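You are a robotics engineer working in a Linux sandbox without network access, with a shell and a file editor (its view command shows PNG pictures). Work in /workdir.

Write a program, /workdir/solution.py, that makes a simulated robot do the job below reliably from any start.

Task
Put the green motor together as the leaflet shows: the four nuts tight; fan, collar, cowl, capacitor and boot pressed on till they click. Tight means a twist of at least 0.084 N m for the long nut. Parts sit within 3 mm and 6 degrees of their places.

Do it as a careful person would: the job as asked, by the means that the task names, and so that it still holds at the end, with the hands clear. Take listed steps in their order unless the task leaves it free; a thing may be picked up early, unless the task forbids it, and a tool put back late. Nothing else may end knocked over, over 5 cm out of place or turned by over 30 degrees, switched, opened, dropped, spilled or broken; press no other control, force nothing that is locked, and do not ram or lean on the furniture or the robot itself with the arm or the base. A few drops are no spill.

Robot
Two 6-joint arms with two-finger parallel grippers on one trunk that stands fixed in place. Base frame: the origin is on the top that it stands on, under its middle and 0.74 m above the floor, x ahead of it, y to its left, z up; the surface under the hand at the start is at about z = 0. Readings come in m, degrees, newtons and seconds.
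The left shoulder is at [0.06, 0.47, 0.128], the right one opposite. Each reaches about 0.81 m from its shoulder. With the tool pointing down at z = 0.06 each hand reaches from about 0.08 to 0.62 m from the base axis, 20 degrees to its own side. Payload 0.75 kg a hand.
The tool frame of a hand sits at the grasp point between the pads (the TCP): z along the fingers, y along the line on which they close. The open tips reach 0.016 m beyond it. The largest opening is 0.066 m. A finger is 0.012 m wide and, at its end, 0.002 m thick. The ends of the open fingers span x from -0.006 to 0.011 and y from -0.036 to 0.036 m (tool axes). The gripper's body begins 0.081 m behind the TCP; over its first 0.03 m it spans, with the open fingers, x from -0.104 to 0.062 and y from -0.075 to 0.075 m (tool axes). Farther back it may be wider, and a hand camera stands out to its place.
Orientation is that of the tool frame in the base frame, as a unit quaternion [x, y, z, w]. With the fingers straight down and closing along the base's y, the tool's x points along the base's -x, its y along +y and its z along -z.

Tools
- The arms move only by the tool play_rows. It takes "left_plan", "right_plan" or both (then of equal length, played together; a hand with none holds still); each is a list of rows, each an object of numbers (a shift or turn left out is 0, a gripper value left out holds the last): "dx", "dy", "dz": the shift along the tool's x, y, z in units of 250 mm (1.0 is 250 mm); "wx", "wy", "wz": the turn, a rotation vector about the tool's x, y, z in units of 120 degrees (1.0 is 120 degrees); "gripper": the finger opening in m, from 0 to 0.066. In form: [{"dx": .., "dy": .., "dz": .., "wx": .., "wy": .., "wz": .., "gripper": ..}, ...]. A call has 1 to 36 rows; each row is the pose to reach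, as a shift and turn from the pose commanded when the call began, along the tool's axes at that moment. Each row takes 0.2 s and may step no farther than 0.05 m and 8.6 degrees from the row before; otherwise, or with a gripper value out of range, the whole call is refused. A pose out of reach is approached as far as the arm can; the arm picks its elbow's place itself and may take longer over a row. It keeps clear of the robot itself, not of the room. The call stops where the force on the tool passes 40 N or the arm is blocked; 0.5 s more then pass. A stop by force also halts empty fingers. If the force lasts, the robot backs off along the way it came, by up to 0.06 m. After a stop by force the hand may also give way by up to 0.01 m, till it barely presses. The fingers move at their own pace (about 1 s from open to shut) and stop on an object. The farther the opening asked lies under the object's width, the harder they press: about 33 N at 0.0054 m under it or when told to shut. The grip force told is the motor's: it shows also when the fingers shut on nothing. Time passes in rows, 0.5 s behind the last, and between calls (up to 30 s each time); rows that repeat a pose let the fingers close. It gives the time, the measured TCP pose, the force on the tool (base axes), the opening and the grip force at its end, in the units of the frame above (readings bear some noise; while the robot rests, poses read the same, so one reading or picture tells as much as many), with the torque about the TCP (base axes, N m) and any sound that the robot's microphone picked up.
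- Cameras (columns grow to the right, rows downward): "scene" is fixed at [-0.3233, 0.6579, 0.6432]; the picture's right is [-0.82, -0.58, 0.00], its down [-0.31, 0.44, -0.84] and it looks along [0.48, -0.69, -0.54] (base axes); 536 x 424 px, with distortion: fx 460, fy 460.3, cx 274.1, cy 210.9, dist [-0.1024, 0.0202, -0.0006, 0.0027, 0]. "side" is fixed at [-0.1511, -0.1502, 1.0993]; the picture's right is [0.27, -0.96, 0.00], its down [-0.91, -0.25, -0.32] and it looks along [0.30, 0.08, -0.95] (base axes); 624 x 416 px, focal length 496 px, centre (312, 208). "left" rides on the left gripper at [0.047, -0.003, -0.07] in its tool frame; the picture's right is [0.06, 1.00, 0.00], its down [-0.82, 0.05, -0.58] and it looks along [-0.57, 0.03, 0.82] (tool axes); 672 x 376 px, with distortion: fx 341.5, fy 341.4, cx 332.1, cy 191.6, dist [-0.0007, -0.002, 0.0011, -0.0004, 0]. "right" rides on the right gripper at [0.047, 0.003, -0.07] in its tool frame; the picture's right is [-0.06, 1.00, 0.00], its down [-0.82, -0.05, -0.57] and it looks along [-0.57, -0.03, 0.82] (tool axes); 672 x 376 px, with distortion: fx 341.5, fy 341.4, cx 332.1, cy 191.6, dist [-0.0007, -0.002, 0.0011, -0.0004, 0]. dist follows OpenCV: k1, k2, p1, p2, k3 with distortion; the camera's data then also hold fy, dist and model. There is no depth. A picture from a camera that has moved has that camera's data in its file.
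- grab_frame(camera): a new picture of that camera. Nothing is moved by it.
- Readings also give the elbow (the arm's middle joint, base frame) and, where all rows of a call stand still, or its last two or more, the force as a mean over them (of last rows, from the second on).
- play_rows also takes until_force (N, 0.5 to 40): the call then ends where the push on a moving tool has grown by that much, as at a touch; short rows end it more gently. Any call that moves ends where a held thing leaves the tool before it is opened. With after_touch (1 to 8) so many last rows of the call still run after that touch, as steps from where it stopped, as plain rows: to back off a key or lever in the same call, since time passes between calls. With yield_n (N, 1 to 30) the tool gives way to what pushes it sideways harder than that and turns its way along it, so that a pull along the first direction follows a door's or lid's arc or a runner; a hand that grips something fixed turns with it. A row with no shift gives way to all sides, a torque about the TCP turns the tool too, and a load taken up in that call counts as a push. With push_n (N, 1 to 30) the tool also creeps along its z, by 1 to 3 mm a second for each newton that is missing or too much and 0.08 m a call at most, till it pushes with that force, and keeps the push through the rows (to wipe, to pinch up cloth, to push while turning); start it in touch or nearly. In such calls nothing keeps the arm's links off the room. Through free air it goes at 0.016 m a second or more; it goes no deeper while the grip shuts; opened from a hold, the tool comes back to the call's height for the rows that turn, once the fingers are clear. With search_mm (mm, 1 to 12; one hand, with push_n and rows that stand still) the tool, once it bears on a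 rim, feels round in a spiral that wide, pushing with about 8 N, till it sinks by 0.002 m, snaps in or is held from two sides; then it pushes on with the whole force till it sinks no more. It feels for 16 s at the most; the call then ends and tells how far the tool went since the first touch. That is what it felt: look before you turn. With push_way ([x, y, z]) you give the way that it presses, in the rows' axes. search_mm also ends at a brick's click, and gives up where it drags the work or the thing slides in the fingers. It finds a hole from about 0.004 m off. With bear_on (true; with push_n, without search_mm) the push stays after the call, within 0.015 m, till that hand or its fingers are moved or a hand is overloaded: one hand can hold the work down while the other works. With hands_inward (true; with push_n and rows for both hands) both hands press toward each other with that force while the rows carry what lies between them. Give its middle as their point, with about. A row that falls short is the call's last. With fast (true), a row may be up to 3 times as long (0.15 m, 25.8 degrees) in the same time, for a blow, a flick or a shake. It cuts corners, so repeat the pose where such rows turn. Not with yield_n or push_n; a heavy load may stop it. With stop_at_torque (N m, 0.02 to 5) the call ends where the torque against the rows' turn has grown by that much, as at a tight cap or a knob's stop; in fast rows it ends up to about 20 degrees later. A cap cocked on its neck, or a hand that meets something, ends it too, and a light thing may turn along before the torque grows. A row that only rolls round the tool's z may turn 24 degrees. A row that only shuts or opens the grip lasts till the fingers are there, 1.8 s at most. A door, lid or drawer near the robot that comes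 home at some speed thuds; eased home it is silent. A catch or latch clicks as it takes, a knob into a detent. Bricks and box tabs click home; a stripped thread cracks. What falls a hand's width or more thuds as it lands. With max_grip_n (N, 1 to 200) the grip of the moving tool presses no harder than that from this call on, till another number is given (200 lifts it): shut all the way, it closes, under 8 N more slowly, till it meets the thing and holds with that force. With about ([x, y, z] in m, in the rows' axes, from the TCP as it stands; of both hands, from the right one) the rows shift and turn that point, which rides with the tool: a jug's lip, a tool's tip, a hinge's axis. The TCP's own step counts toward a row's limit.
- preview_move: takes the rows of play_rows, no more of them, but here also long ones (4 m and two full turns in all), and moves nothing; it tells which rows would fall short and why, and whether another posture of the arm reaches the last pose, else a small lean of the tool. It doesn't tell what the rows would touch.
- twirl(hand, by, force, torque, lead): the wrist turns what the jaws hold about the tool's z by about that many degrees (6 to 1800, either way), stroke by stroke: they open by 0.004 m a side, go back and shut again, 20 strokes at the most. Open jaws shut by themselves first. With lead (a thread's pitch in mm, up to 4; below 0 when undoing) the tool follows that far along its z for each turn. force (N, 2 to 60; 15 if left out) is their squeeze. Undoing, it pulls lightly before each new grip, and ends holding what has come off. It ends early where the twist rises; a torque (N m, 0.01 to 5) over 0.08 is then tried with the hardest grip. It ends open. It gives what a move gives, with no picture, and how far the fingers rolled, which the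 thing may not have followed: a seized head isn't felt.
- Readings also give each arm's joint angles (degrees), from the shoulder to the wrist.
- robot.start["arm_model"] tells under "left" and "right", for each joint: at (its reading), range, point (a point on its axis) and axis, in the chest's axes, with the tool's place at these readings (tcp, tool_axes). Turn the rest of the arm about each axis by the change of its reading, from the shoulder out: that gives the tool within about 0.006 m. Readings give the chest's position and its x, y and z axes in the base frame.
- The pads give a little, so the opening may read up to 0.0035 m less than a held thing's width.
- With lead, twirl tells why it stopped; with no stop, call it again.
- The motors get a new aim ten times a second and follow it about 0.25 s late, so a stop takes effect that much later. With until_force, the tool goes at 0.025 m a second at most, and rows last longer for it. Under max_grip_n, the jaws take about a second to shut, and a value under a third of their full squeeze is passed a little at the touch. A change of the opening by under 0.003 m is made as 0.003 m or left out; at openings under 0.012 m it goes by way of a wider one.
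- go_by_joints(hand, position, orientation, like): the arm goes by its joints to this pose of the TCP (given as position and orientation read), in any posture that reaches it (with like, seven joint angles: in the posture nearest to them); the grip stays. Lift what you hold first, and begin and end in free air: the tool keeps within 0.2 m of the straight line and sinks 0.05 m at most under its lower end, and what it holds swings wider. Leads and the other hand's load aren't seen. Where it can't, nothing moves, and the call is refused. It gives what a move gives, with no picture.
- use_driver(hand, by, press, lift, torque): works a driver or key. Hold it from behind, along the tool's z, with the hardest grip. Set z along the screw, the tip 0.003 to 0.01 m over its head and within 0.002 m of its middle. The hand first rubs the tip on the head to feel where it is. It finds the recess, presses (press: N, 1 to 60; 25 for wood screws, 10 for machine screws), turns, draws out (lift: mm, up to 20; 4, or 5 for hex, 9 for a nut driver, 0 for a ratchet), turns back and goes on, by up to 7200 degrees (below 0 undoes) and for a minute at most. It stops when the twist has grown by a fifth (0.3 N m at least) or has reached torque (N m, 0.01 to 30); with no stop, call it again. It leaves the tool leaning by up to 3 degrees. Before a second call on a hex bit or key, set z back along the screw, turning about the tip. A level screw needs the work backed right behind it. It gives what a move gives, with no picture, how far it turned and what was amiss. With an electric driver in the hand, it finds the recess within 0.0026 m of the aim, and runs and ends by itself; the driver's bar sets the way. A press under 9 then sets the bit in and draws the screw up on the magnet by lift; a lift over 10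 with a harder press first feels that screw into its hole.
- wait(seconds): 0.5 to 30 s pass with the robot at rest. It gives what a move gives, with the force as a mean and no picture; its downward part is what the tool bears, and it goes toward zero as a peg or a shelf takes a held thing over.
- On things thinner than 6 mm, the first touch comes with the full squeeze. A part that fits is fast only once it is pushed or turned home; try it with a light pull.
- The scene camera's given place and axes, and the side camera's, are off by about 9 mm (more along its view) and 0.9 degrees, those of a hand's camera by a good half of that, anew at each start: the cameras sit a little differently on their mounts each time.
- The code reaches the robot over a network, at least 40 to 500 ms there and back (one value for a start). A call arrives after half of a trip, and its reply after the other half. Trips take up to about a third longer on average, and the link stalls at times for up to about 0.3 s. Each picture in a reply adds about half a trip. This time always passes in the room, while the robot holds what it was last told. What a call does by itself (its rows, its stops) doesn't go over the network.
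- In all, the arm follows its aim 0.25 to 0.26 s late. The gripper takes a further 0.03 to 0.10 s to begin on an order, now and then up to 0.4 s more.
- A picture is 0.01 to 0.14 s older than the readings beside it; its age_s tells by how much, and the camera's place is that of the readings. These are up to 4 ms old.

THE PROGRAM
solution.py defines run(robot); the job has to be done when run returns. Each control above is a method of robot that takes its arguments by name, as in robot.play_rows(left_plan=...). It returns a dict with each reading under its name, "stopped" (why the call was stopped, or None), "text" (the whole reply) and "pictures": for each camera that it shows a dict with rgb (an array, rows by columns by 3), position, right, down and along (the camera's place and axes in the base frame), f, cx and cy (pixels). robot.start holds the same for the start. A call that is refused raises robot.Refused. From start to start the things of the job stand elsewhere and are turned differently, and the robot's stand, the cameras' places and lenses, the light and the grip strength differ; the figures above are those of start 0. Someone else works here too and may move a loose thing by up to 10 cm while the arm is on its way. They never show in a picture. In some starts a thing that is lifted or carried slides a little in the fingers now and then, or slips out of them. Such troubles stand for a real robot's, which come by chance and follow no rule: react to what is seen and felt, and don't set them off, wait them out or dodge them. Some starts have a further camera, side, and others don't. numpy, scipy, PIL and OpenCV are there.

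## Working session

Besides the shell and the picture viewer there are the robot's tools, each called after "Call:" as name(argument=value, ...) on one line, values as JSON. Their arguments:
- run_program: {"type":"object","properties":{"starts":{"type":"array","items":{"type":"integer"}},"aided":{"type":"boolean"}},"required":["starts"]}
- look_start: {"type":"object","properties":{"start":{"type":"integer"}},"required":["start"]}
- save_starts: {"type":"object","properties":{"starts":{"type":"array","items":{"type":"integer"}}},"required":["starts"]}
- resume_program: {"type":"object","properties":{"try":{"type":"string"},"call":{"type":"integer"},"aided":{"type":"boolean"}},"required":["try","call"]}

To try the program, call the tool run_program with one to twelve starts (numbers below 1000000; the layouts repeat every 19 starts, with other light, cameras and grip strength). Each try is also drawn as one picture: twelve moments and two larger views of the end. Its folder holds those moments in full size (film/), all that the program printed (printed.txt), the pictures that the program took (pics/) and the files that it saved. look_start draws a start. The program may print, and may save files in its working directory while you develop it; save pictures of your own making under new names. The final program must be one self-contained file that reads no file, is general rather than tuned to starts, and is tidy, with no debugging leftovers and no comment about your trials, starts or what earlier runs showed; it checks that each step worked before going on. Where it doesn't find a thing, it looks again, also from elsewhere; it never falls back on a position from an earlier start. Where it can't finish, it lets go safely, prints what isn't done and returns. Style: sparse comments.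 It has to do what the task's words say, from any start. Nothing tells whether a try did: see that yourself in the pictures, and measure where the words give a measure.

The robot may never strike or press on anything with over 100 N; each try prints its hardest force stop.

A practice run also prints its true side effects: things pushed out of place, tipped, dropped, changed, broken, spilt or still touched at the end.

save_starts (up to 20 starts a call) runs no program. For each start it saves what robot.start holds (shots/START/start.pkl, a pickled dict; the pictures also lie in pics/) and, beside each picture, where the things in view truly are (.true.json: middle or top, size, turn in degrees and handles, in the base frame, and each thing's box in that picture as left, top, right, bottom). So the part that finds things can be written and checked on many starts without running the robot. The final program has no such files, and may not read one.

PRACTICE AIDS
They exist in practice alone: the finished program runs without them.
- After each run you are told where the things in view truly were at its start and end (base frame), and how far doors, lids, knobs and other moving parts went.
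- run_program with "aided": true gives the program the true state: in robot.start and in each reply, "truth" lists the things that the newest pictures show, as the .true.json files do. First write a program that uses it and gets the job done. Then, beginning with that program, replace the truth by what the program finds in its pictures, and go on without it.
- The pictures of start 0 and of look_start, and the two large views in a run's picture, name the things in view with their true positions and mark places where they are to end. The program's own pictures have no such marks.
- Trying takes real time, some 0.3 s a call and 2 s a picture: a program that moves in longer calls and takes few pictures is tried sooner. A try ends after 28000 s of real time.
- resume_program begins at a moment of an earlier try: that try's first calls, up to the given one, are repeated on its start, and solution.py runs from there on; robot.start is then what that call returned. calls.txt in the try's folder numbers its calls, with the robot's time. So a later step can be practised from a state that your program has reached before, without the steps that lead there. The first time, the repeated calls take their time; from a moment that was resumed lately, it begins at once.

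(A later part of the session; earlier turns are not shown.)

```bash
cd /workdir; cat src/c_parts.py src/e_world.py
```

```text
# ---------------------------------------------------------------- the hand and the parts

SHARP = 1
PAD = 3.5
TIP = 16.0
STUD_RADIUS = 56.0
STUD_ANGLES = (45, 135, 225, 315)
STUD_TOP = 125.5
PLATE, PLATE_TOP = 67.5, 6.2
RIM_TOP = 105.5
CUP_RADIUS = 73.0
CUP_TOP = 73.3
CUP_FLOOR = 54.0
ROTOR_HOME, ROTOR_IN_BLOCK = 14.0, 8.0
SHAFT_TOP = 179.0


@lru_cache
def fingers(width):
    """What the two fingers fill at this opening, in the tool's frame."""
    blade = [(-1.6, 0, 16), (8.8, 0, 16), (-1.6, 2, 16), (8.8, 2, 16), (17, 4, -30), (17, 23.5, -30),
             (-20.2, 5.1, -35), (-20.2, 24, -35)]
    root = [(x, y, z) for x in (-22, 18) for y, z in ((5, -30), (24, -30), (42, -66), (42, -81), (5, -81))]
    return [Block([(x, way * (y + width / 2), z) for x, y, z in part]) for part in (blade, root) for way in (-1, 1)]


def finger_edges(width):
    """Thin slices whose outlines are those of the fingers' ends."""
    face = [(8.8, 0, 16), (-1.6, 0, 16), (15.2, 18.4, -20), (-20.2, 5.1, -35)]
    return [Wire(np.array(face) * [1, way, 1] + [0, way * width / 2, 0], ((0, 1), (0, 2), (1, 3))) for way in (-1, 1)]


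def cuboid(xs, ys, zs):
    return Block(list(itertools.product(xs, ys, zs)))


BODY = [cuboid((-34, 34), (-76, 76), (-130, -81)), cuboid((0, 70), (-26, 26), (-111, -62)),
        cuboid((-110, 0), (-36, 36), (-180, -84)), cuboid((-45, 62), (-55, 55), (-235, -110))]
MAST = [Lathe((0, 0), (50, 0), (50, 46), (43, 48), (43, 72), (35, 75), (35, 120), (0, 120)),
        Block([p + c for p in around(28, range(0, 360, 45)) for c in ([0, 0, 100], [-160, 0, 565])])]
PEDESTALS = [Lathe(*profile, at=(60, y)) for y in (-470, 470) for profile in (
    ((0, 0), (105, 0), (105, 8), (70, 10), (0, 10)), ((0, 10), (70, 10), (70, 85), (58, 88), (58, 165), (0, 165)))]


class Kind:
    """A sort of thing, with its origin under its middle.

    paint lists coloured bands as (colour, inner radius, outer radius, height); width is what the
    fingers close on, tips the height at which their ends do it, and period the turn after which
    it looks the same (0 if it is round).
    """

    def __init__(self, name, solids, paint, width=0.0, tips=0.0, period=0, mass=0.0, gap=6.0, pad=PAD, squeeze=200):
        self.name, self.solids, self.paint, self.width, self.tips = name, solids, paint, width, tips
        self.period, self.mass, self.pad, self.squeeze = period, mass, pad, squeeze
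        self.spots = [(colour, np.vstack([around(r, range(0, 360, 24), z) for r in np.linspace(inner, outer, 3)]))
                      for colour, inner, outer, z in paint]
        self.cloud = cloud(solids, gap)
        self.height = self.cloud[:, 2].max()
        self.radius = norm(self.cloud[:, :2], axis=1).max()
        self.middle = (self.cloud.min(0) + self.cloud.max(0)) / 2
        self.size = norm(self.cloud - self.middle, axis=1).max()
        self.base, self.lying, self.turned, self.hold = self, None, pose(), 0.0


class Lying(Kind):
    """A part on its side, with its top toward x. centre and hold are heights on the upright part."""

    def __init__(self, base, colour, level, centre, hold=None, width=None, period=180):
        turned = pose((-centre, 0, level), ry(90))
        super().__init__(base.name, [Turned(solid, turned) for solid in base.solids],
                         [(colour, 0, 0.5 * min(level, centre), 2 * level)], width or base.width,
                         level - 1 - level / 8, period, base.mass, squeeze=base.squeeze)
        self.base, base.lying, self.turned, self.hold = base, self, turned, (hold or centre) - centre


def lug(angle, start, half, low, high):
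    corners = np.array([(x, y, 0) for x in (start, STUD_RADIUS - 2) for y in (-half, half)])
    return prism(corners @ rz(angle).T, low, high + 0.3, seen=False)


def housing_solids():
    solids = [Lathe((23.1, 30), (45.3, 30), (45.3, RIM_TOP, SHARP), (40.1, RIM_TOP, SHARP), (40.1, 94.8),
                    (23.1, 94.8, SHARP)),
              Lathe((0, 6), (36, 6), (36, 28), (50, 28), (50, 99), (46, 99), (46, 92), (22, 92), (22, 34), (0, 34),
                    seen=False),
              Lathe((28, 94), (38, 94), (38, 104), (28, 104), seen=False),
              box(PLATE, PLATE, 0, PLATE_TOP),
              prism([(x, y) for x in (-65.5, -54.5) for y in (-49, 49)], 6, 7.1, seen=False)]
    for angle in STUD_ANGLES:
        at = around(STUD_RADIUS, angle)
        solids.append(Lathe((0, RIM_TOP), (3, RIM_TOP), (3, STUD_TOP - 0.6), (2.4, STUD_TOP), (0, STUD_TOP), at=at))
        solids.append(Lathe((0, 28), (7, 28), (7, 38), (3, 38), (3, 97), (7, 97), (7, RIM_TOP), (0, RIM_TOP),
                            at=at, seen=False))
        solids.append(lug(angle, 43, 6.5, 97, RIM_TOP))
        solids.append(Lathe((0, 6), (6.8, 6), (5.8, 11.8), (0, 11.8), at=around(82.7, angle), seen=False))
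    return solids


def shield_solids():
    solids = [Lathe((13, 0), (44.9, 0), (44.9, 8.4, SHARP), (40.8, 8.4), (40.8, 12.8, SHARP), (39.8, 13.8),
                    (37, 13.8, SHARP), (37, 9), (18.8, 9), (18.8, 23.2, SHARP), (18, 24), (5.9, 24, SHARP),
                    (5.9, 18.2), (13, 18.2))]
    for angle in STUD_ANGLES:
        solids.append(Lathe((3.55, 0), (7.85, 0), (7.85, 8.3, SHARP), (7.35, 8.8), (3.55, 8.8, SHARP),
                            at=around(STUD_RADIUS, angle)))
        solids.append(lug(angle, 42, 6.5, 0, 8.4))
    return solids


HOUSING = Kind("housing", housing_solids(), [("copper", 29, 36, 104), ("green", 41.5, 44, RIM_TOP)], period=90)
CUP = Kind("cup", [Lathe((0, 48.3), (18.8, 48.3), (18.8, CUP_TOP, SHARP), (15.7, CUP_TOP, SHARP), (15.7, CUP_FLOOR),
                         (0, CUP_FLOOR))], [])
BLOCK = Kind("block", [box(36, 36, 0, 29.5)], [("wood", 16, 33, 29.5)], period=90)
LEAFLET = Kind("leaflet", [Block([(x, y, z) for y in (-210, 210) for x, z in ((0, 0), (135, 265), (138, 263), (3, 0))]),
                           prism([(3, -210), (3, 210), (193, -210), (193, 210)], 0, 2)], [], gap=14)
ROTOR = Kind("rotor", [Lathe((0, 0), (5, 0), (5, 21), (13, 21), (13, 29), (7, 29), (7, 31), (19.7, 31),
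                             (22.5, 36.5, SHARP), (22.5, 78.5, SHARP), (19.7, 84.3, SHARP), (7, 84.3),
                             (7, 91.5, SHARP), (5, 91.5), (5, 164), (4, 165), (0, 165))],
             [("grey", 9, 18, 84.3)], 10, 115, mass=0.8)
STAND = Kind("stand", BLOCK.solids + [Turned(ROTOR.solids[0], pose(ROTOR_IN_BLOCK * UP))], BLOCK.paint, period=90)
SLINGER = Kind("slinger", [Lathe((6.2, 0), (15, 0), (15, 5.35), (12.4, 8), (6.5, 8), (5.2, 6.8, SHARP), (5.2, 0.8))],
               [("white", 8.3, 12, 8)], 30, 2)
BEARING = Kind("bearing", [Lathe((5.9, 0), (13, 0), (13, 7.15, SHARP), (12.15, 8), (10.95, 7.5, SHARP),
                                 (7.4, 7.5, SHARP), (6.4, 8), (5.35, 6.95, SHARP), (5.35, 0.15))],
               [("pink", 8.3, 9.8, 7.6), ("grey", 11.8, 12.2, 8)], 26, 2)
SHIELD = Kind("end shield", shield_solids(), [("green", 8, 17, 24), ("green", 21, 35, 9)], 37.5, 15, period=90, mass=0.1)
NUT = Kind("nut", [prism(around(7.68, range(30, 390, 60)), 0, 14.2),
                   Lathe((3, 0), (3.5, 0), (3.5, 14.19), (3, 14.3, SHARP))], [("steel", 4.2, 5.6, 14)], 13, 6.5, period=60, pad=0.5)
SEAL = Kind("dust seal", [Lathe((5.4, 0), (9.15, 0), (10, 0.85), (10, 7.15), (9.15, 8, SHARP), (5.85, 8),
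                                (5.45, 6.7, SHARP))], [("black", 6.5, 8.8, 8)], 20, 2.8)
SPACER = Kind("spacer", [Lathe((5.6, 0), (7.95, 0), (7.95, 7.8, SHARP), (7.75, 8), (6.05, 8, SHARP), (5.6, 7.3))],
              [("brass", 6.1, 7.4, 8)], 16, 2)
FAN = Kind("fan", [Lathe((5.2, 0), (37, 0), (37, 2.4), (11, 2.4), (11, 22, SHARP), (5.2, 22, SHARP))],
           [("yellow", 13, 34, 2.4)], 22, 13)
COLLAR = Kind("collar", [Lathe((5.3, 0), (8.5, 0), (8.5, 8.5), (8, 9), (6.15, 9, SHARP), (5.3, 8.3))],
              [("red", 6.2, 7.8, 9)], 17, 2.5)
COWL = Kind("cowl", [Lathe((42.5, 0), (44, 0), (44, 50), (43, 50.8), (41.7, 50.8, SHARP), (41.7, 45.8), (0, 45.8),
                           (0, 44.8), (42.5, 44.8)),
                     Lathe((0, 49.4), (22, 49.4), (22, 67.3), (21, 68.5), (0, 68.5))],
            [("black", 23, 41, 49.5)], 44, 57, mass=0.08)
CAPACITOR = Kind("capacitor", [Lathe((0, 0), (15, 0), (15, 54.3, SHARP), (13.3, 56), (0, 56))],
                 [("white", 0, 12, 56)], 30, 42, mass=0.05)
BOOT = Kind("boot", [Lathe((0, 0), (18, 0), (18, 13.3, SHARP), (16.3, 15), (0, 15))], [("blue", 0, 15, 15)], 36, 5, squeeze=8)
LYING = (Lying(NUT, "steel", 6.65, 7.1, width=15), Lying(SLINGER, "white", 15, 3, period=360),
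         Lying(BEARING, "steel", 13, 4), Lying(SEAL, "black", 10, 4), Lying(SPACER, "brass", 8, 4),
         Lying(COLLAR, "red", 8.5, 4.5), Lying(CAPACITOR, "white", 15, 28, 38, period=360),
         Lying(BOOT, "blue", 18, 7.5, period=360), Lying(ROTOR, "black", 22.5, 58, 122, period=360))


# ---------------------------------------------------------------- what is where

def variances(*deviations):
    return np.diag(np.square(np.hstack(deviations).astype(float)))


class Filter:
    """A Kalman filter over the errors of both arms and of the things' poses."""

    def __init__(self):
        self.spread = np.zeros((0, 0))
        self.members = []

    def enter(self, member, spread):
        size = len(self.spread)
        member.span = slice(size, size + len(spread))
        self.spread = np.pad(self.spread, (0, len(spread)))
        self.members.append(member)
        self.reset(member, spread)

    def reset(self, member, spread, parent=None):
        """Starts a member anew, by itself or as riding on a parent."""
        self.spread[member.span] = self.spread[:, member.span] = 0
        if parent:
            link = transfer(inverse(member.pose) @ parent.pose)
            self.spread[member.span] = link @ self.spread[parent.span]
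            self.spread[:, member.span] = self.spread[:, parent.span] @ link.T
        self.spread[member.span, member.span] += spread

    def fade(self, span, keep, deviations):
        self.spread[span] *= keep
        self.spread[:, span] *= keep
        self.spread[span, span] += (1 - keep ** 2) * variances(deviations)

    def rows(self, *blocks):
        out = np.zeros((6, len(self.spread)))
        for member, block in blocks:
            out[:, member.span] = block
        return out

    def weigh(self, rows, expected, fit, blur):
        """The correction that a fit asks for, the doubt that it removes, and how surprising it is."""
        offset = step_between(expected, fit.place)
        soften = np.linalg.inv(np.eye(6) + fit.information @ blur)
        information = soften @ fit.information
        vector = soften @ (fit.information @ offset + fit.pull)
        across = self.spread @ rows.T
        inner = np.linalg.inv(np.eye(6) + information @ rows @ across)
        weights = inner @ vector
        return across @ weights, across @ inner @ information @ across.T, weights @ rows @ across @ weights

    def correct(self, correction, certainty):
        self.spread -= (certainty + certainty.T) / 2
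        for member in self.members:
            member.correct(correction[member.span])


class Thing:
    """glimpse is the eye that found it, till a second picture bears that out; last is where it was last known to be."""

    def __init__(self, kind, place, state="loose"):
        self.kind, self.pose, self.state = kind, place, state
        self.missed = state == "lost"
        self.glimpse = self.last = None

    def correct(self, step):
        self.pose = nudged(self.pose, step)

    @property
    def middle(self):
        return carry(self.pose, self.kind.middle)


class Linkage:
    """An arm as it truly stands: its joints are offset, bend under weight and wander a little."""
    WANDER = (0.06, 0.08, 0.08, 0.1, 0.1, 0.1)

    def __init__(self, side, start, estimate):
        self.side, self.filter = side, estimate
        way = 1 if side == "left" else -1
        self.chain = Chain(1000 * np.array(start["chest position"]) + (60, 470 * way, 0), side == "left")
        self.load = 0.0
        self.errors = np.zeros(18)
        self.q = None
        self.read(start)
        self.mount = pose()
        estimate.enter(self, variances((1.5, 1.5, 1.5, 3, 3, 2), (0.01, 0.06, 0.06, 0.3, 0.3, 0.1), self.WANDER,
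                                       (5, 5, 5, 0.4, 0.4, 0.4)))

    def read(self, reply):
        side = self.side
        q = np.delete(np.array(reply[side + "_joint angles"], float), 2)
        place = 1000 * np.array(reply[side + "_position"])
        slopes = self.chain.jacobian(q)[:3]
        q += slopes.T @ np.linalg.solve(slopes @ slopes.T + 4 * np.eye(3), place - self.chain.tool(q)[:3, 3])
        self.stand(q)
        self.width = 1000 * reply[side + "_grip_width"]
        self.force = np.array(reply[side + "_contact_force"], float)

    def stand(self, q):
        if self.q is not None:
            keep = np.exp(-norm(q - self.q) / 40)
            self.errors[12:] *= keep
            self.filter.fade(slice(self.span.start + 12, self.span.start + 18), keep, self.WANDER)
        self.q = q

    def correct(self, step):
        self.errors += step[:18]
        self.mount = nudged(self.mount, step[18:])

    def deviation(self, q):
        return self.errors[:6] + self.errors[6:12] * self.chain.moments(q, self.load) + self.errors[12:]

    @property
    def joints(self):
        return self.q + self.deviation(self.q)

    @property
    def tool(self):
        return self.chain.tool(self.joints)

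    @property
    def camera(self):
        return self.tool @ self.mount

    def slopes(self):
        """How the camera's pose, in its own axes, depends on the errors."""
        own = np.kron(np.eye(2), self.tool[:3, :3].T) @ self.chain.jacobian(self.joints)
        joints = transfer(inverse(self.mount)) @ own
        return np.hstack([joints, joints * self.chain.moments(self.q, self.load), joints, np.eye(6)])


STANDING = variances(8, 8, 0.1, 0.1, 0.1, 15)


class World:
    """The things on the bench, kept up to date from pictures."""

    def __init__(self):
        self.filter = Filter()
        self.things, self.decoys = [], []

    def add(self, kind, place, state="loose", spread=STANDING):
        thing = Thing(kind, place, state)
        self.filter.enter(thing, spread)
        self.things.append(thing)
        return thing

    def put(self, thing, kind, place, spread=STANDING, glimpse=None):
        thing.kind, thing.pose, thing.state, thing.missed, thing.glimpse = kind, place, "loose", False, glimpse
        thing.last = thing.middle if glimpse is None else thing.last
        self.filter.reset(thing, spread)

    def miss(self, thing):
        """Notes that a thing is not where it was booked; if it was only glimpsed there, that was a mistake."""
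        thing.missed = True
        if thing.glimpse is not None:
            note("dismissed", thing.kind.name, thing.middle)  # dev
            thing.state = "lost"
            self.decoys.append((thing.kind, thing.middle))

    def of(self, kind, *states):
        return [t for t in self.things if t.kind.base is kind.base and (t.state in states or not states)]

    def present(self):
        return [t for t in self.things if t.state in ("loose", "placed", "fixed")]

    def certain(self, view):
        return [t for t in self.present() if not t.missed and t not in view.doubts]

    def ground(self, points):
        """The height at which a small thing rests there: on the bench or on the housing's plate."""
        on_plate = [(np.abs(carry(inverse(t.pose), points)[..., :2]) < PLATE).all(-1) for t in self.of(HOUSING)]
        return PLATE_TOP * sum(on_plate)

    def shapes(self, view, things):
        back = inverse(view.camera)
        return [(t.kind.solids, back @ t.pose) for t in things] + [(MAST + PEDESTALS, back)]

    def in_front(self, view, kind, place, thing=None):
        """The shapes that may hide a part of a thing at this place in the camera's frame."""
        middle, near = carry(place, kind.middle), []
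        for other in self.present() if thing in self.things else self.certain(view):
            there = carry(inverse(view.camera), other.middle)
            cone = np.arcsin(min(1, other.kind.size / norm(there))) + np.arcsin(min(1, kind.size / norm(middle)))
            if other is not thing and np.arccos(min(1, unit(there) @ unit(middle))) < cone:
                near.append(other)
        return view.screens + self.shapes(view, near)

    def expect(self, view, thing):
        place = inverse(view.camera) @ thing.pose
        rows = self.filter.rows((view.arm, -transfer(inverse(place)) @ view.arm.slopes()))
        if thing in self.things:
            rows[:, thing.span] = np.eye(6)
        return place, rows, rows @ self.filter.spread @ rows.T

    def accept(self, view, thing, fit, limit=30.0):
        place, rows, _ = self.expect(view, thing)
        sight = np.r_[inverse(place)[:3, 3] - thing.kind.middle, 0, 0, 0]
        blur = variances([0.12] * 3, [0.15] * 3) + np.outer(sight, sight) * (0.12 / thing.kind.radius + 0.002) ** 2
        correction, certainty, fit.surprise = self.filter.weigh(rows, place, fit, blur)
        if fit.surprise > limit:
            return False
        self.filter.correct(correction, certainty)
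        view.camera = view.arm.camera
        return True

    def match(self, view, thing, extra=0.0):
        """Fits a thing near where it is expected."""
        place, _, spread = self.expect(view, thing)
        spread = 2 * spread + variances([0.3] * 3, [0.3] * 3) + extra
        return locate(view, thing.kind, place, spread, self.in_front(view, thing.kind, place, thing))

    def calibrate_mount(self, view):
        """Finds the camera's place on the hand from the outlines of the empty fingers."""
        arm = view.arm
        solids, expected = finger_edges(arm.width), inverse(arm.mount)
        rows = self.filter.rows((arm, np.hstack([np.zeros((6, 18)), -transfer(arm.mount)])))
        spread = 2 * rows @ self.filter.spread @ rows.T + variances([0.3] * 3, [0.1] * 3)
        fit = Fit(view, solids, expected, spread, start=search(view, solids, expected, spread, count=1500)[1])
        if fit.score < 0.75:
            return False
        self.filter.correct(*self.filter.weigh(rows, expected, fit, variances([0.4] * 3, [0.2] * 3))[:2])
        return True

    def candidates(self, view, kind):
        """Places where the picture has this kind's colour and nothing known stands."""
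        colour, inner, outer, level = kind.paint[0]
        pitch = float(np.clip(outer / 8, 1.0, 4.0))
        xs, ys = np.arange(-150, 480, pitch), np.arange(-560, 560, pitch)
        pixels = np.empty((len(ys), len(xs), 2), np.float32)
        for rows in np.array_split(np.arange(len(ys)), 16):
            points = np.stack(np.meshgrid(xs, ys[rows], level), -1)[:, :, 0]
            points[..., 2] += self.ground(points) * (kind.size < 35)
            seen = carry(inverse(view.camera), points)
            pixels[rows] = np.where(seen[..., 2:] > 20, view.project(seen), -9)
        taken = self.shapes(view, [t for t in self.certain(view) if t.kind.height > 20 or t.kind.radius > kind.radius - 3])
        raised = [([solid for solid in solids if solid.hull[:, 2].max() > 7], place) for solids, place in taken]
        free = ~view.cover(view.screens + raised, 1)
        suits, shown = (cv2.remap(np.float32(layer), pixels, None, cv2.INTER_LINEAR)
                        for layer in (view.colour(colour) * free, free))
        reach = kind.radius + 7
        radii = norm(np.dstack(np.mgrid[-reach:reach + pitch:pitch, -reach:reach + pitch:pitch]), axis=-1)
        band, beyond = (radii > inner - 0.5) & (radii < outer + 0.5), (radii > reach - 4) & (radii < reach)
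        rest = (radii < inner - 2) | beyond if 2 < inner < 9 else beyond
        mean = lambda layer, kernel: cv2.filter2D(layer, -1, np.float32(kernel / kernel.sum()))
        response = (mean(suits, band) - mean(suits, rest)) / np.maximum(mean(shown, band), 0.6)
        peaks = (response > 0.3) & (response == cv2.dilate(response, np.ones((int(kind.radius / pitch) * 2 + 1,) * 2)))
        spots = [np.array([xs[j], ys[i], 0]) for i, j in np.argwhere(peaks)[np.argsort(-response[peaks])[:6]]]
        return [spot + self.ground(spot) * (kind.size < 35) * UP for spot in spots if on_bench(spot)]

    def examine(self, view, kind, spot):
        """The best fit of a thing of this kind that rests on the bench near a spot."""
        extra = variances([2 + min(kind.radius, 80) / 10] * 2, 0.1, 0.1, 0.1, 6)
        yaws = np.arange(0, kind.period or 1, 15)
        fits = [self.match(view, Thing(kind, pose(spot, rz(yaw))), extra) for yaw in yaws]
        return max(fits, key=lambda fit: fit.score)

    def discover(self, view, kind):
        """Fits of things of this kind that are not known to stand there."""
        found = []
        for spot in self.candidates(view, kind):
            fit = self.examine(view, kind, spot)
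            if fit.score > 0.6 and fit.paint > 0.5 and fit.share > 0.55:
                found.append(fit)
        return found


def locate(view, kind, place, spread, others):
    """Fits a kind of thing near a pose in the camera's frame, searching first if that is doubtful."""
    middle = carry(place, kind.middle)
    across = np.eye(3) - np.outer(unit(middle), unit(middle))
    motion = across @ place[:3, :3] @ transfer(pose(-kind.middle))[:3]
    doubt = np.sqrt(np.trace(motion @ spread @ motion.T)) * view.focal[0] / norm(middle)

    def paint(place):
        bands = [(colour, spots[~screened(others + [(kind.solids, place)], carry(place, spots + 0.5 * UP))
                                & view.inside(view.project(carry(place, spots)))]) for colour, spots in kind.spots]
        return [band for band in bands if len(band[1]) > 3]

    start = search(view, kind.solids, place, spread, others, paint(place))[1] if doubt > 2 else place
    fit = Fit(view, kind.solids, place, spread, 3.0, others, start)
    fit.paint = min((view.colour(colour)[tuple(np.rint(view.project(carry(fit.place, spots))).astype(int).T[::-1])].mean()
                     for colour, spots in paint(fit.place)), default=0.0)
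    fit.merit = fit.score + fit.paint / 4
    return fit
```

```bash
cd /workdir; cat src/b_shapes.py src/d_view.py
```

```text
# ---------------------------------------------------------------- shapes

class Lathe:
    """A turned solid. The profile runs from below outward, up and back inward.

    Corners that carry a third value show as a line even where they are no outline.
    """

    def __init__(self, *profile, at=(0, 0), seen=True):
        self.at = np.array([at[0], at[1], 0.0])
        self.corners = np.array([p[:2] for p in profile], float)
        self.sharp = np.array([len(p) > 2 for p in profile])
        self.runs = np.roll(self.corners, -1, 0) - self.corners
        self.normals = unit(self.runs[:, ::-1] * [1, -1])
        self.hull = np.vstack([around(r, range(0, 360, 15), z) for r, z in self.corners]) + self.at
        self.seen = seen

    def lines(self, eye, gap):
        """Points, tangents and outward directions of what the eye would see as lines."""
        eye = eye - self.at
        found = []
        for i, (r, z) in enumerate(self.corners):
            before, after = self.normals[i - 1], self.normals[i]
            if r > 0:
                angles = np.linspace(0, 360, int(np.clip(2 * np.pi * r / gap, 14, 90)), endpoint=False)
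                out = around(1, angles)
                facing = [n[0] * (out @ eye - r) + n[1] * (eye[2] - z) > 0 for n in (before, after)]
                keep = facing[0] | facing[1] if self.sharp[i] else facing[0] ^ facing[1]
                middle = unit(before + after)
                found.append([(r * out + z * UP)[keep], around(1, angles + 90)[keep],
                              (middle[0] * out + middle[1] * UP)[keep]])
            length = norm(self.runs[i])
            if after[0] > 0.2 and length > 1.2 * gap:
                cosine = (r - after[1] * (eye[2] - z) / after[0]) / max(norm(eye[:2]), 1e-6)
                if abs(cosine) < 1:
                    count = int(min(length / gap, 24))
                    along = self.corners[i] + np.outer((np.arange(count) + 0.5) / count, self.runs[i])
                    for way in (-1, 1):
                        out = around(1, heading(eye) + way * np.degrees(np.arccos(cosine)))
                        basis = np.array([out, UP])
                        found.append([along @ basis, np.tile(unit(self.runs[i]) @ basis, (count, 1)),
                                      np.tile(after @ basis, (count, 1))])
        points, tangents, outward = (np.vstack(column) for column in zip(*found))
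        return points + self.at, tangents, outward

    def hides(self, points, eye):
        p, d = (points - self.at)[:, None], (eye - points)[:, None]
        (r, z), (dr, dz) = self.corners.T, self.runs.T
        dz = np.where(dz == 0, 1e-3, dz)
        u, v = (p[..., 2] - z) / dz, d[..., 2] / dz
        r0, r1 = r + u * dr, v * dr
        a = (d[..., :2] ** 2).sum(-1) - r1 ** 2
        b = (d[..., :2] * p[..., :2]).sum(-1) - r0 * r1
        square = b * b - a * ((p[..., :2] ** 2).sum(-1) - r0 ** 2)
        hit = np.zeros(square.shape, bool)
        for way in (-1, 1):
            t = (way * np.sqrt(np.abs(square)) - b) / np.where(a == 0, 1e-9, a)
            hit |= (square > 0) & (t > 0) & (t < 1) & (np.abs(u + t * v - 0.5) <= 0.5)
        return hit.any(1)

    def skin(self, gap):
        rings = []
        for corner, run in zip(self.corners, self.runs):
            for share in np.linspace(0, 1, int(norm(run) / gap) + 1, endpoint=False):
                r, z = corner + share * run
                rings.append(around(r, np.linspace(0, 360, int(6.3 * r / gap) + 3, endpoint=False), z))
        return np.vstack(rings) + self.at


class Block:
    """A convex solid, given by its corners."""

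    def __init__(self, corners, seen=True):
        hull = ConvexHull(np.asarray(corners, float))
        self.corners = hull.points[hull.vertices]
        self.faces = hull.points[hull.simplices]
        self.planes = np.unique(hull.equations.round(6), axis=0)
        share = np.linspace(0, 1, 12)[:, None, None, None]
        self.hull = (share * self.faces + (1 - share) * np.roll(self.faces, 1, 1)).reshape(-1, 3)
        self.edges = []
        for i, neighbours in enumerate(hull.neighbors):
            for k, j in enumerate(neighbours):
                if j > i and hull.equations[i, :3] @ hull.equations[j, :3] < 0.999:
                    ends = hull.points[np.delete(hull.simplices[i], k)]
                    self.edges.append((ends, hull.equations[[i, j]]))
        self.seen = seen

    def lines(self, eye, gap):
        found = [[np.zeros((0, 3))] * 3]
        for (start, end), planes in self.edges:
            if (planes[:, :3] @ eye + planes[:, 3] > 0).any():
                count = int(min(norm(end - start) / gap, 24))
                share = (np.arange(count) + 1) / (count + 1)
                found.append([start + np.outer(share, end - start), np.tile(unit(end - start), (count, 1)),
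                              np.tile(unit(planes[:, :3].sum(0)), (count, 1))])
        return tuple(np.vstack(column) for column in zip(*found))

    def hides(self, points, eye):
        height = points @ self.planes[:, :3].T + self.planes[:, 3]
        slope = (eye - points) @ self.planes[:, :3].T
        t = -height / np.where(slope == 0, 1e-9, slope)
        return np.where(slope < 0, t, 0).max(1).clip(0) < np.where(slope >= 0, t, 1).min(1).clip(None, 1)

    def skin(self, gap):
        points = []
        for a, b, c in self.faces:
            count = int(max(norm(a - b), norm(b - c), norm(c - a)) / gap) + 1
            u, v = np.triu_indices(count + 1)
            points.append(a + np.outer(v / count, b - a) + np.outer(u / count, c - b))
        return np.vstack(points)

    def distance(self, points):
        return (self.planes[:, :3] @ points.T + self.planes[:, 3:]).max(0)


class Wire:
    """Straight lines that hide nothing."""
    seen = True

    def __init__(self, corners, pairs):
        share = np.linspace(0.08, 0.85, 12)
        self.points = np.vstack([corners[a] + np.outer(share, corners[b] - corners[a]) for a, b in pairs])
        self.tangents = np.repeat([unit(corners[b] - corners[a]) for a, b in pairs], len(share), 0)
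        self.outward = unit(self.points - corners.mean(0))

    def lines(self, eye, gap):
        return self.points, self.tangents, self.outward

    def hides(self, points, eye):
        return np.zeros(len(points), bool)


class Turned:
    """A solid in another pose."""

    def __init__(self, solid, place):
        self.solid, self.place, self.back = solid, place, inverse(place)
        self.seen, self.hull = solid.seen, carry(place, solid.hull)

    def lines(self, eye, gap):
        points, tangents, outward = self.solid.lines(carry(self.back, eye), gap)
        return carry(self.place, points), tangents @ self.back[:3, :3], outward @ self.back[:3, :3]

    def hides(self, points, eye):
        return self.solid.hides(carry(self.back, points), carry(self.back, eye))

    def skin(self, gap):
        return carry(self.place, self.solid.skin(gap))


def prism(corners, low, high, seen=True):
    return Block([(x, y, z) for x, y, *_ in corners for z in (low, high)], seen)


def box(half_x, half_y, low, high, seen=True):
    return prism([(a * half_x, b * half_y) for a in (-1, 1) for b in (-1, 1)], low, high, seen)


def outline(solids, eye, gap):
    """The lines of these solids that they do not hide themselves."""
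    found = [s.lines(eye, gap) for s in solids if s.seen]
    points, tangents, outward = (np.vstack(column) for column in zip(*found))
    keep = ~hidden(solids, points + 0.15 * outward, eye)
    return points[keep], tangents[keep], outward[keep]


def hidden(solids, points, eye):
    out = np.zeros(len(points), bool)
    for solid in solids:
        out |= solid.hides(points, eye)
    return out


def cloud(solids, gap):
    points = np.vstack([solid.skin(gap) for solid in solids])
    return points[np.unique(np.rint(points / (0.7 * gap)), axis=0, return_index=True)[1]]


# ---------------------------------------------------------------- pictures

BENCH_TINT = np.array([0.95, 1.0, 1.05])
# hue, its tolerance, and the ramps of saturation and brightness
COLOURS = {"copper": (20, 8, (0.3, 0.5), (0.3, 0.5)), "green": (147, 22, (0.14, 0.24), (0.2, 0.4)),
           "wood": (30, 7, (0.2, 0.3), (0.5, 0.7)), "yellow": (50, 9, (0.2, 0.38), (0.9, 1.2)),
           "brass": (45, 12, (0.06, 0.2), (0.4, 0.6)), "red": (2, 10, (0.25, 0.4), (0.7, 1.0)),
           "pink": (2, 16, (0.08, 0.2), (0.6, 0.9)), "blue": (220, 12, (0.28, 0.42), (0.7, 1.0)),
           "white": (0, 180, (0.3, 0.2), (1.15, 1.35)), "black": (0, 180, (0.5, 0.35), (0.92, 0.72)),
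           "steel": (0, 180, (0.3, 0.18), (0.95, 1.25)), "grey": (0, 180, (0.35, 0.25), (0.5, 0.7))}


def on_bench(points):
    return (np.abs(points[..., 0] - 155) < 295) & (np.abs(points[..., 1]) < 535)


class View:
    """One picture with its lens. Points are given in the camera's own frame."""

    def __init__(self, picture):
        self.rgb = np.asarray(picture["rgb"])
        self.size = np.array(self.rgb.shape[1::-1])
        self.focal = np.array([picture["f"], picture.get("fy", picture["f"])], float)
        self.centre = np.array([picture["cx"], picture["cy"]], float)
        self.lens = np.array(picture.get("dist", [0] * 5), float)
        axes = np.array([picture["right"], picture["down"], picture["along"]], float).T
        self.told = pose(1000 * np.asarray(picture["position"]), Rotation.from_matrix(axes).as_matrix())
        self.camera = self.told
        self.screens, self.clutter, self.fits, self.doubts = [], [], {}, {}

    def bend(self, flat):
        x, y = flat[..., 0], flat[..., 1]
        k1, k2, p1, p2, k3 = self.lens
        r = np.minimum(x * x + y * y, 2.0)
        gain = 1 + r * (k1 + r * (k2 + r * k3))
        return np.stack([x * gain + 2 * p1 * x * y + p2 * (r + 2 * x * x),
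                         y * gain + p1 * (r + 2 * y * y) + 2 * p2 * x * y], -1)

    def project(self, points):
        return self.bend(points[..., :2] / np.maximum(points[..., 2:], 1e-3)) * self.focal + self.centre

    def pixels(self, points):
        """Where points of the base frame show."""
        return self.project(carry(inverse(self.camera), points))

    def rays(self, pixels):
        bent = (np.asarray(pixels, float) - self.centre) / self.focal
        flat = bent
        for _ in range(6):
            flat = flat + bent - self.bend(flat)
        return unit(np.concatenate([flat, np.ones_like(flat[..., :1])], -1)) @ self.camera[:3, :3].T

    def on_level(self, pixels, z):
        rays, eye = self.rays(pixels), self.camera[:3, 3]
        return eye + rays * (z - eye[2]) / np.minimum(rays[..., 2:], -1e-3)

    def inside(self, pixels, margin=3):
        return ((pixels > margin) & (pixels < self.size - 1 - margin)).all(-1)

    @property
    @lru_cache(1)
    def image(self):
        return cv2.GaussianBlur(self.rgb.astype(np.float32), (0, 0), 0.7)

    def sample(self, pixels):
        grid = np.asarray(pixels, np.float32)
        grid = grid[None] if grid.ndim == 2 else grid
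        values = cv2.remap(self.image, grid[..., 0], grid[..., 1], cv2.INTER_LINEAR, borderMode=cv2.BORDER_REPLICATE)
        return values.reshape(np.shape(pixels)[:-1] + (3,))

    @property
    @lru_cache(1)
    def gaps(self):
        """For twelve directions, each pixel's distance from the nearest edge that runs that way."""
        grey = self.image.mean(-1, keepdims=True)
        layers = np.dstack([grey, 1.4 * (self.image - grey)])
        dx, dy = cv2.Sobel(layers, -1, 1, 0), cv2.Sobel(layers, -1, 0, 1)
        best = (dx ** 2 + dy ** 2).argmax(-1)[..., None]
        slope = np.concatenate([np.take_along_axis(d, best, -1) for d in (dx, dy)], -1)
        lines = cv2.Canny(slope[..., 0].astype(np.int16), slope[..., 1].astype(np.int16), 20, 36, L2gradient=True) > 0
        bins = [direction_bins(slope, shift) for shift in (-1, 0, 1)]
        return np.array([cv2.distanceTransform(np.uint8(~(lines & np.any([b == k for b in bins], 0))), cv2.DIST_L2, 3)
                         for k in range(12)])

    def cover(self, shapes, margin=0):
        """The pixels that these shapes, placed in the camera's frame, may cover."""
        mask = np.zeros(self.rgb.shape[:2], np.uint8)
        for solids, place in shapes:
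            for solid in solids:
                points = carry(place, solid.hull)
                points = points[points[:, 2] > 0.25 * norm(points, axis=1)]
                if len(points) > 2:
                    cv2.fillConvexPoly(mask, cv2.convexHull(np.rint(self.project(points)).astype(np.int32)), 1)
        return cv2.dilate(mask, np.ones((2 * margin + 1,) * 2)) > 0

    @property
    @lru_cache(1)
    def tones(self):
        """Hue, saturation and brightness, taken against the bench top."""
        rows, columns = np.mgrid[:self.size[1], :self.size[0]].astype(np.float32)
        grid = np.dstack([columns, rows])[4::8, 4::8]
        floor = self.on_level(grid, 0)
        bare = ~self.cover(self.screens, 4)[4::8, 4::8] & on_bench(floor)
        values = self.image[4::8, 4::8] + 1
        bare &= np.ptp(values, axis=-1) < 0.3 * values.max(-1)
        bare &= ~self.cover(self.clutter)[4::8, 4::8]
        if bare.sum() < 40:
            bare[:] = True
        values = np.log(values[bare])
        x, y = columns / len(rows[0]) - 0.5, rows / len(rows[0]) - 0.3
        terms = np.dstack([1 + 0 * x, x, y, x * x, x * y, y * y])
        known, level = terms[4::8, 4::8][bare], values.mean(1)
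        base, surface = np.median(level), np.zeros(6)
        for _ in range(5):
            weight = 1 / (1 + ((level - base - known @ surface) / 0.07) ** 2) ** 2
            surface = np.linalg.solve(known.T @ (weight[:, None] * known) + 0.1 * np.eye(6),
                                      known.T @ (weight * (level - base)))
        cast = np.average(values - level[:, None], 0, weight) - np.log(BENCH_TINT)
        light = np.exp(np.float32(base) + (terms @ np.float32(surface)).clip(-0.3, 0.3))
        return cv2.split(cv2.cvtColor(self.image / light[..., None] / np.float32(np.exp(cast)), cv2.COLOR_RGB2HSV))

    @lru_cache(12)
    def colour(self, name):
        """How well each pixel suits a colour, from 0 to 1."""
        hue, saturation, brightness = self.tones
        middle, width, (s0, s1), (b0, b1) = COLOURS[name]
        return ramp(np.abs(wrap(hue - middle)), width + 6, width) * ramp(saturation, s0, s1) * ramp(brightness, b0, b1)

    def edges(self, pixels, normals, reach, pitch=0.5):
        """Offsets along the normals at which the colour changes across them, and how strongly."""
        half = int(np.ceil(reach / pitch)) + 2
        steps = pitch * np.arange(-half, half + 1)
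        line = pixels[:, None] + steps[None, :, None] * normals[:, None]
        beside = (normals[:, ::-1] * [1, -1])[:, None]
        one, middle, other = (self.sample(line + k * beside) for k in (-1, 0, 1))
        profile = (one + middle + other) / 3
        across = contrast((profile[:, 2:] - profile[:, :-2]) / (2 * pitch))
        strength = np.sqrt(np.maximum(across - 2 * contrast((one - other)[:, 1:-1] / 2), 0))
        low, mid, high = across[:, :-2] ** 0.5, across[:, 1:-1] ** 0.5, across[:, 2:] ** 0.5
        peak = (mid > low) & (mid >= high) & (strength[:, 1:-1] > 1.5)
        offsets = steps[2:-2] + 0.5 * pitch * (low - high) / np.minimum(low - 2 * mid + high, -1e-6)
        return np.where(peak, offsets, 0), np.where(peak, strength[:, 1:-1], 0)

    def trace(self, solids, place, others=(), spacing=3.5):
        """The visible lines of a shape: its own points, their pixels and the outward normals there."""
        eye = inverse(place)[:3, 3]
        points, tangents, outward = outline(solids, eye, spacing * norm(eye) / self.focal[0])
        seen = carry(place, points)
        pixels = self.project(seen)
        along = unit(self.project(carry(place, points + 0.1 * tangents)) - pixels)
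        normals = along[:, ::-1] * [1, -1]
        side = ((self.project(carry(place, points + 0.1 * outward)) - pixels) * normals).sum(1)
        normals *= np.where(side < 0, -1, 1)[:, None]
        keep = self.inside(pixels) & (seen[:, 2] > 10)
        keep[keep] = ~screened(others, carry(place, points + 0.15 * outward)[keep])
        return points[keep], pixels[keep], normals[keep], keep.mean()


def direction_bins(normals, shift=0.0):
    return np.rint(np.arctan2(normals[..., 1], normals[..., 0]) * 12 / np.pi + shift).astype(int) % 12


def ramp(value, low, high):
    return np.clip((value - low) / (high - low), 0, 1)


def contrast(change):
    grey = change.mean(-1)
    return grey ** 2 + 2 * ((change - grey[..., None]) ** 2).sum(-1)


def screened(others, points):
    """Which points of the camera's frame lie behind these shapes."""
    out = np.zeros(len(points), bool)
    for solids, place in others:
        back = inverse(place)
        out |= hidden(solids, carry(back, points), back[:3, 3])
    return out


class Fit:
    """A shape fitted to the edges of a picture.

    place is its pose in the camera's frame; spread is the covariance of a step in its own axes.
    """

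    def __init__(self, view, solids, place, spread, reach=4.0, others=(), start=None):
        self.view, self.solids, self.others = view, solids, others
        self.guess, self.place = place, place if start is None else start
        self.score, self.count, self.share, self.swell = 0.0, 0, 0.0, 0.0
        prior = np.zeros((7, 7))
        prior[:6, :6] = np.linalg.inv(spread + 1e-6 * np.eye(6))
        prior[6, 6] = 0.25 ** -2
        while self.settle(prior, reach) and reach > 1.6:
            reach = max(1.6, 0.6 * reach)

    def settle(self, prior, reach):
        points, pixels, normals, self.share = self.view.trace(self.solids, self.place, self.others)
        self.points, self.count = points, len(points)
        if self.count < 10:
            self.score = 0.0
            return False
        offsets, strength = self.view.edges(pixels, normals, reach + 1)
        merit = strength / (strength + 8)
        slopes = np.array([((self.view.project(carry(nudged(self.place, n), points)) - pixels) * normals).sum(1)
                           for n in np.eye(6) * 0.05]).T / 0.05
        slopes = np.c_[slopes, np.ones(self.count)]
        start = np.r_[step_between(self.guess, self.place), 0]
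        step = np.r_[np.zeros(6), self.swell]
        worth = min(1.0, 40 / self.count) / 0.5 ** 2
        for width in reach * np.array([0.7, 0.6, 0.5, 0.45, 0.45]):
            miss = offsets - (slopes @ step)[:, None]
            likely = merit * np.exp(-0.5 * (miss / width) ** 2)
            best = np.arange(self.count), likely.argmax(1)
            weight = worth * likely[best] / (likely[best] + 0.15)
            normal = slopes.T @ (weight[:, None] * slopes)
            pull = slopes.T @ (weight * offsets[best])
            step = np.linalg.solve(normal + prior, pull - prior @ start)
        self.hits = (np.abs(offsets[best] - slopes @ step) < 0.9) & (strength[best] > 2)
        self.score = float(np.mean(np.where(self.hits, strength[best] / (strength[best] + 1), 0)))
        self.place, self.swell = nudged(self.place, step[:6]), step[6]
        pull = pull - normal[:, :6] @ step[:6]
        gain = normal[:6, 6] / (normal[6, 6] + prior[6, 6])
        self.information = normal[:6, :6] - np.outer(gain, normal[6, :6])
        self.pull = pull[:6] - gain * pull[6]
        return True


def search(view, solids, place, spread, others=(), paint=None, count=500):
    """Samples poses round a doubtful one; gives the merit and the pose that suits edges and colours best."""
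    points, pixels, normals, _ = view.trace(solids, place, others, spacing=4.0)
    if len(points) < 8:
        return 0.0, place
    random = np.random.default_rng(0)
    chosen = random.permutation(len(points))[:160]
    points, pixels, bins = points[chosen], pixels[chosen], direction_bins(normals[chosen])

    def shown(steps, points):
        moved = points + steps[:, None, :3] + np.cross(np.radians(steps[:, None, 3:]), points)
        where = np.rint(view.project(carry(place, moved))).astype(int).clip(0, view.size - 1)
        return where[..., 1], where[..., 0]

    def rate(steps, width):
        merit = np.exp(-0.5 * (view.gaps[(bins, *shown(steps, points))] / width) ** 2).sum(1) / (len(points) + 4)
        for colour, spots in paint or ():
            merit += 0.6 * view.colour(colour)[shown(steps, spots)].mean(1) / len(paint)
        return merit - 0.004 * ((steps @ prior) * steps).sum(1)

    slopes = np.array([(view.project(carry(nudged(place, n), points)) - pixels).ravel() for n in 0.05 * np.eye(6)])
    stiffness = slopes @ slopes.T / 0.05 ** 2 / len(points)
    prior = np.linalg.inv(spread + 1e-6 * np.eye(6))
    doubt = np.sqrt(np.trace(stiffness @ spread))
    steps = random.normal(size=(4 * count, 6)) @ np.linalg.cholesky(spread + 1e-6 * np.eye(6)).T
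    for width in np.geomspace(np.clip(doubt / 4, 1.5, 6), 1.0, 3 + int(min(doubt / 4, 5))):
        merit = np.concatenate([rate(batch, width) for batch in np.array_split(steps, len(steps) // 300 + 1)])
        best = steps[np.argsort(-merit)[:count // 20]]
        scatter = np.linalg.cholesky(np.linalg.inv(4 * prior + stiffness / (0.7 * width) ** 2))
        steps = np.vstack([best, np.repeat(best, 20, 0) + random.normal(size=(20 * len(best), 6)) @ scatter.T])
    return merit.max(), nudged(place, best[0])
```

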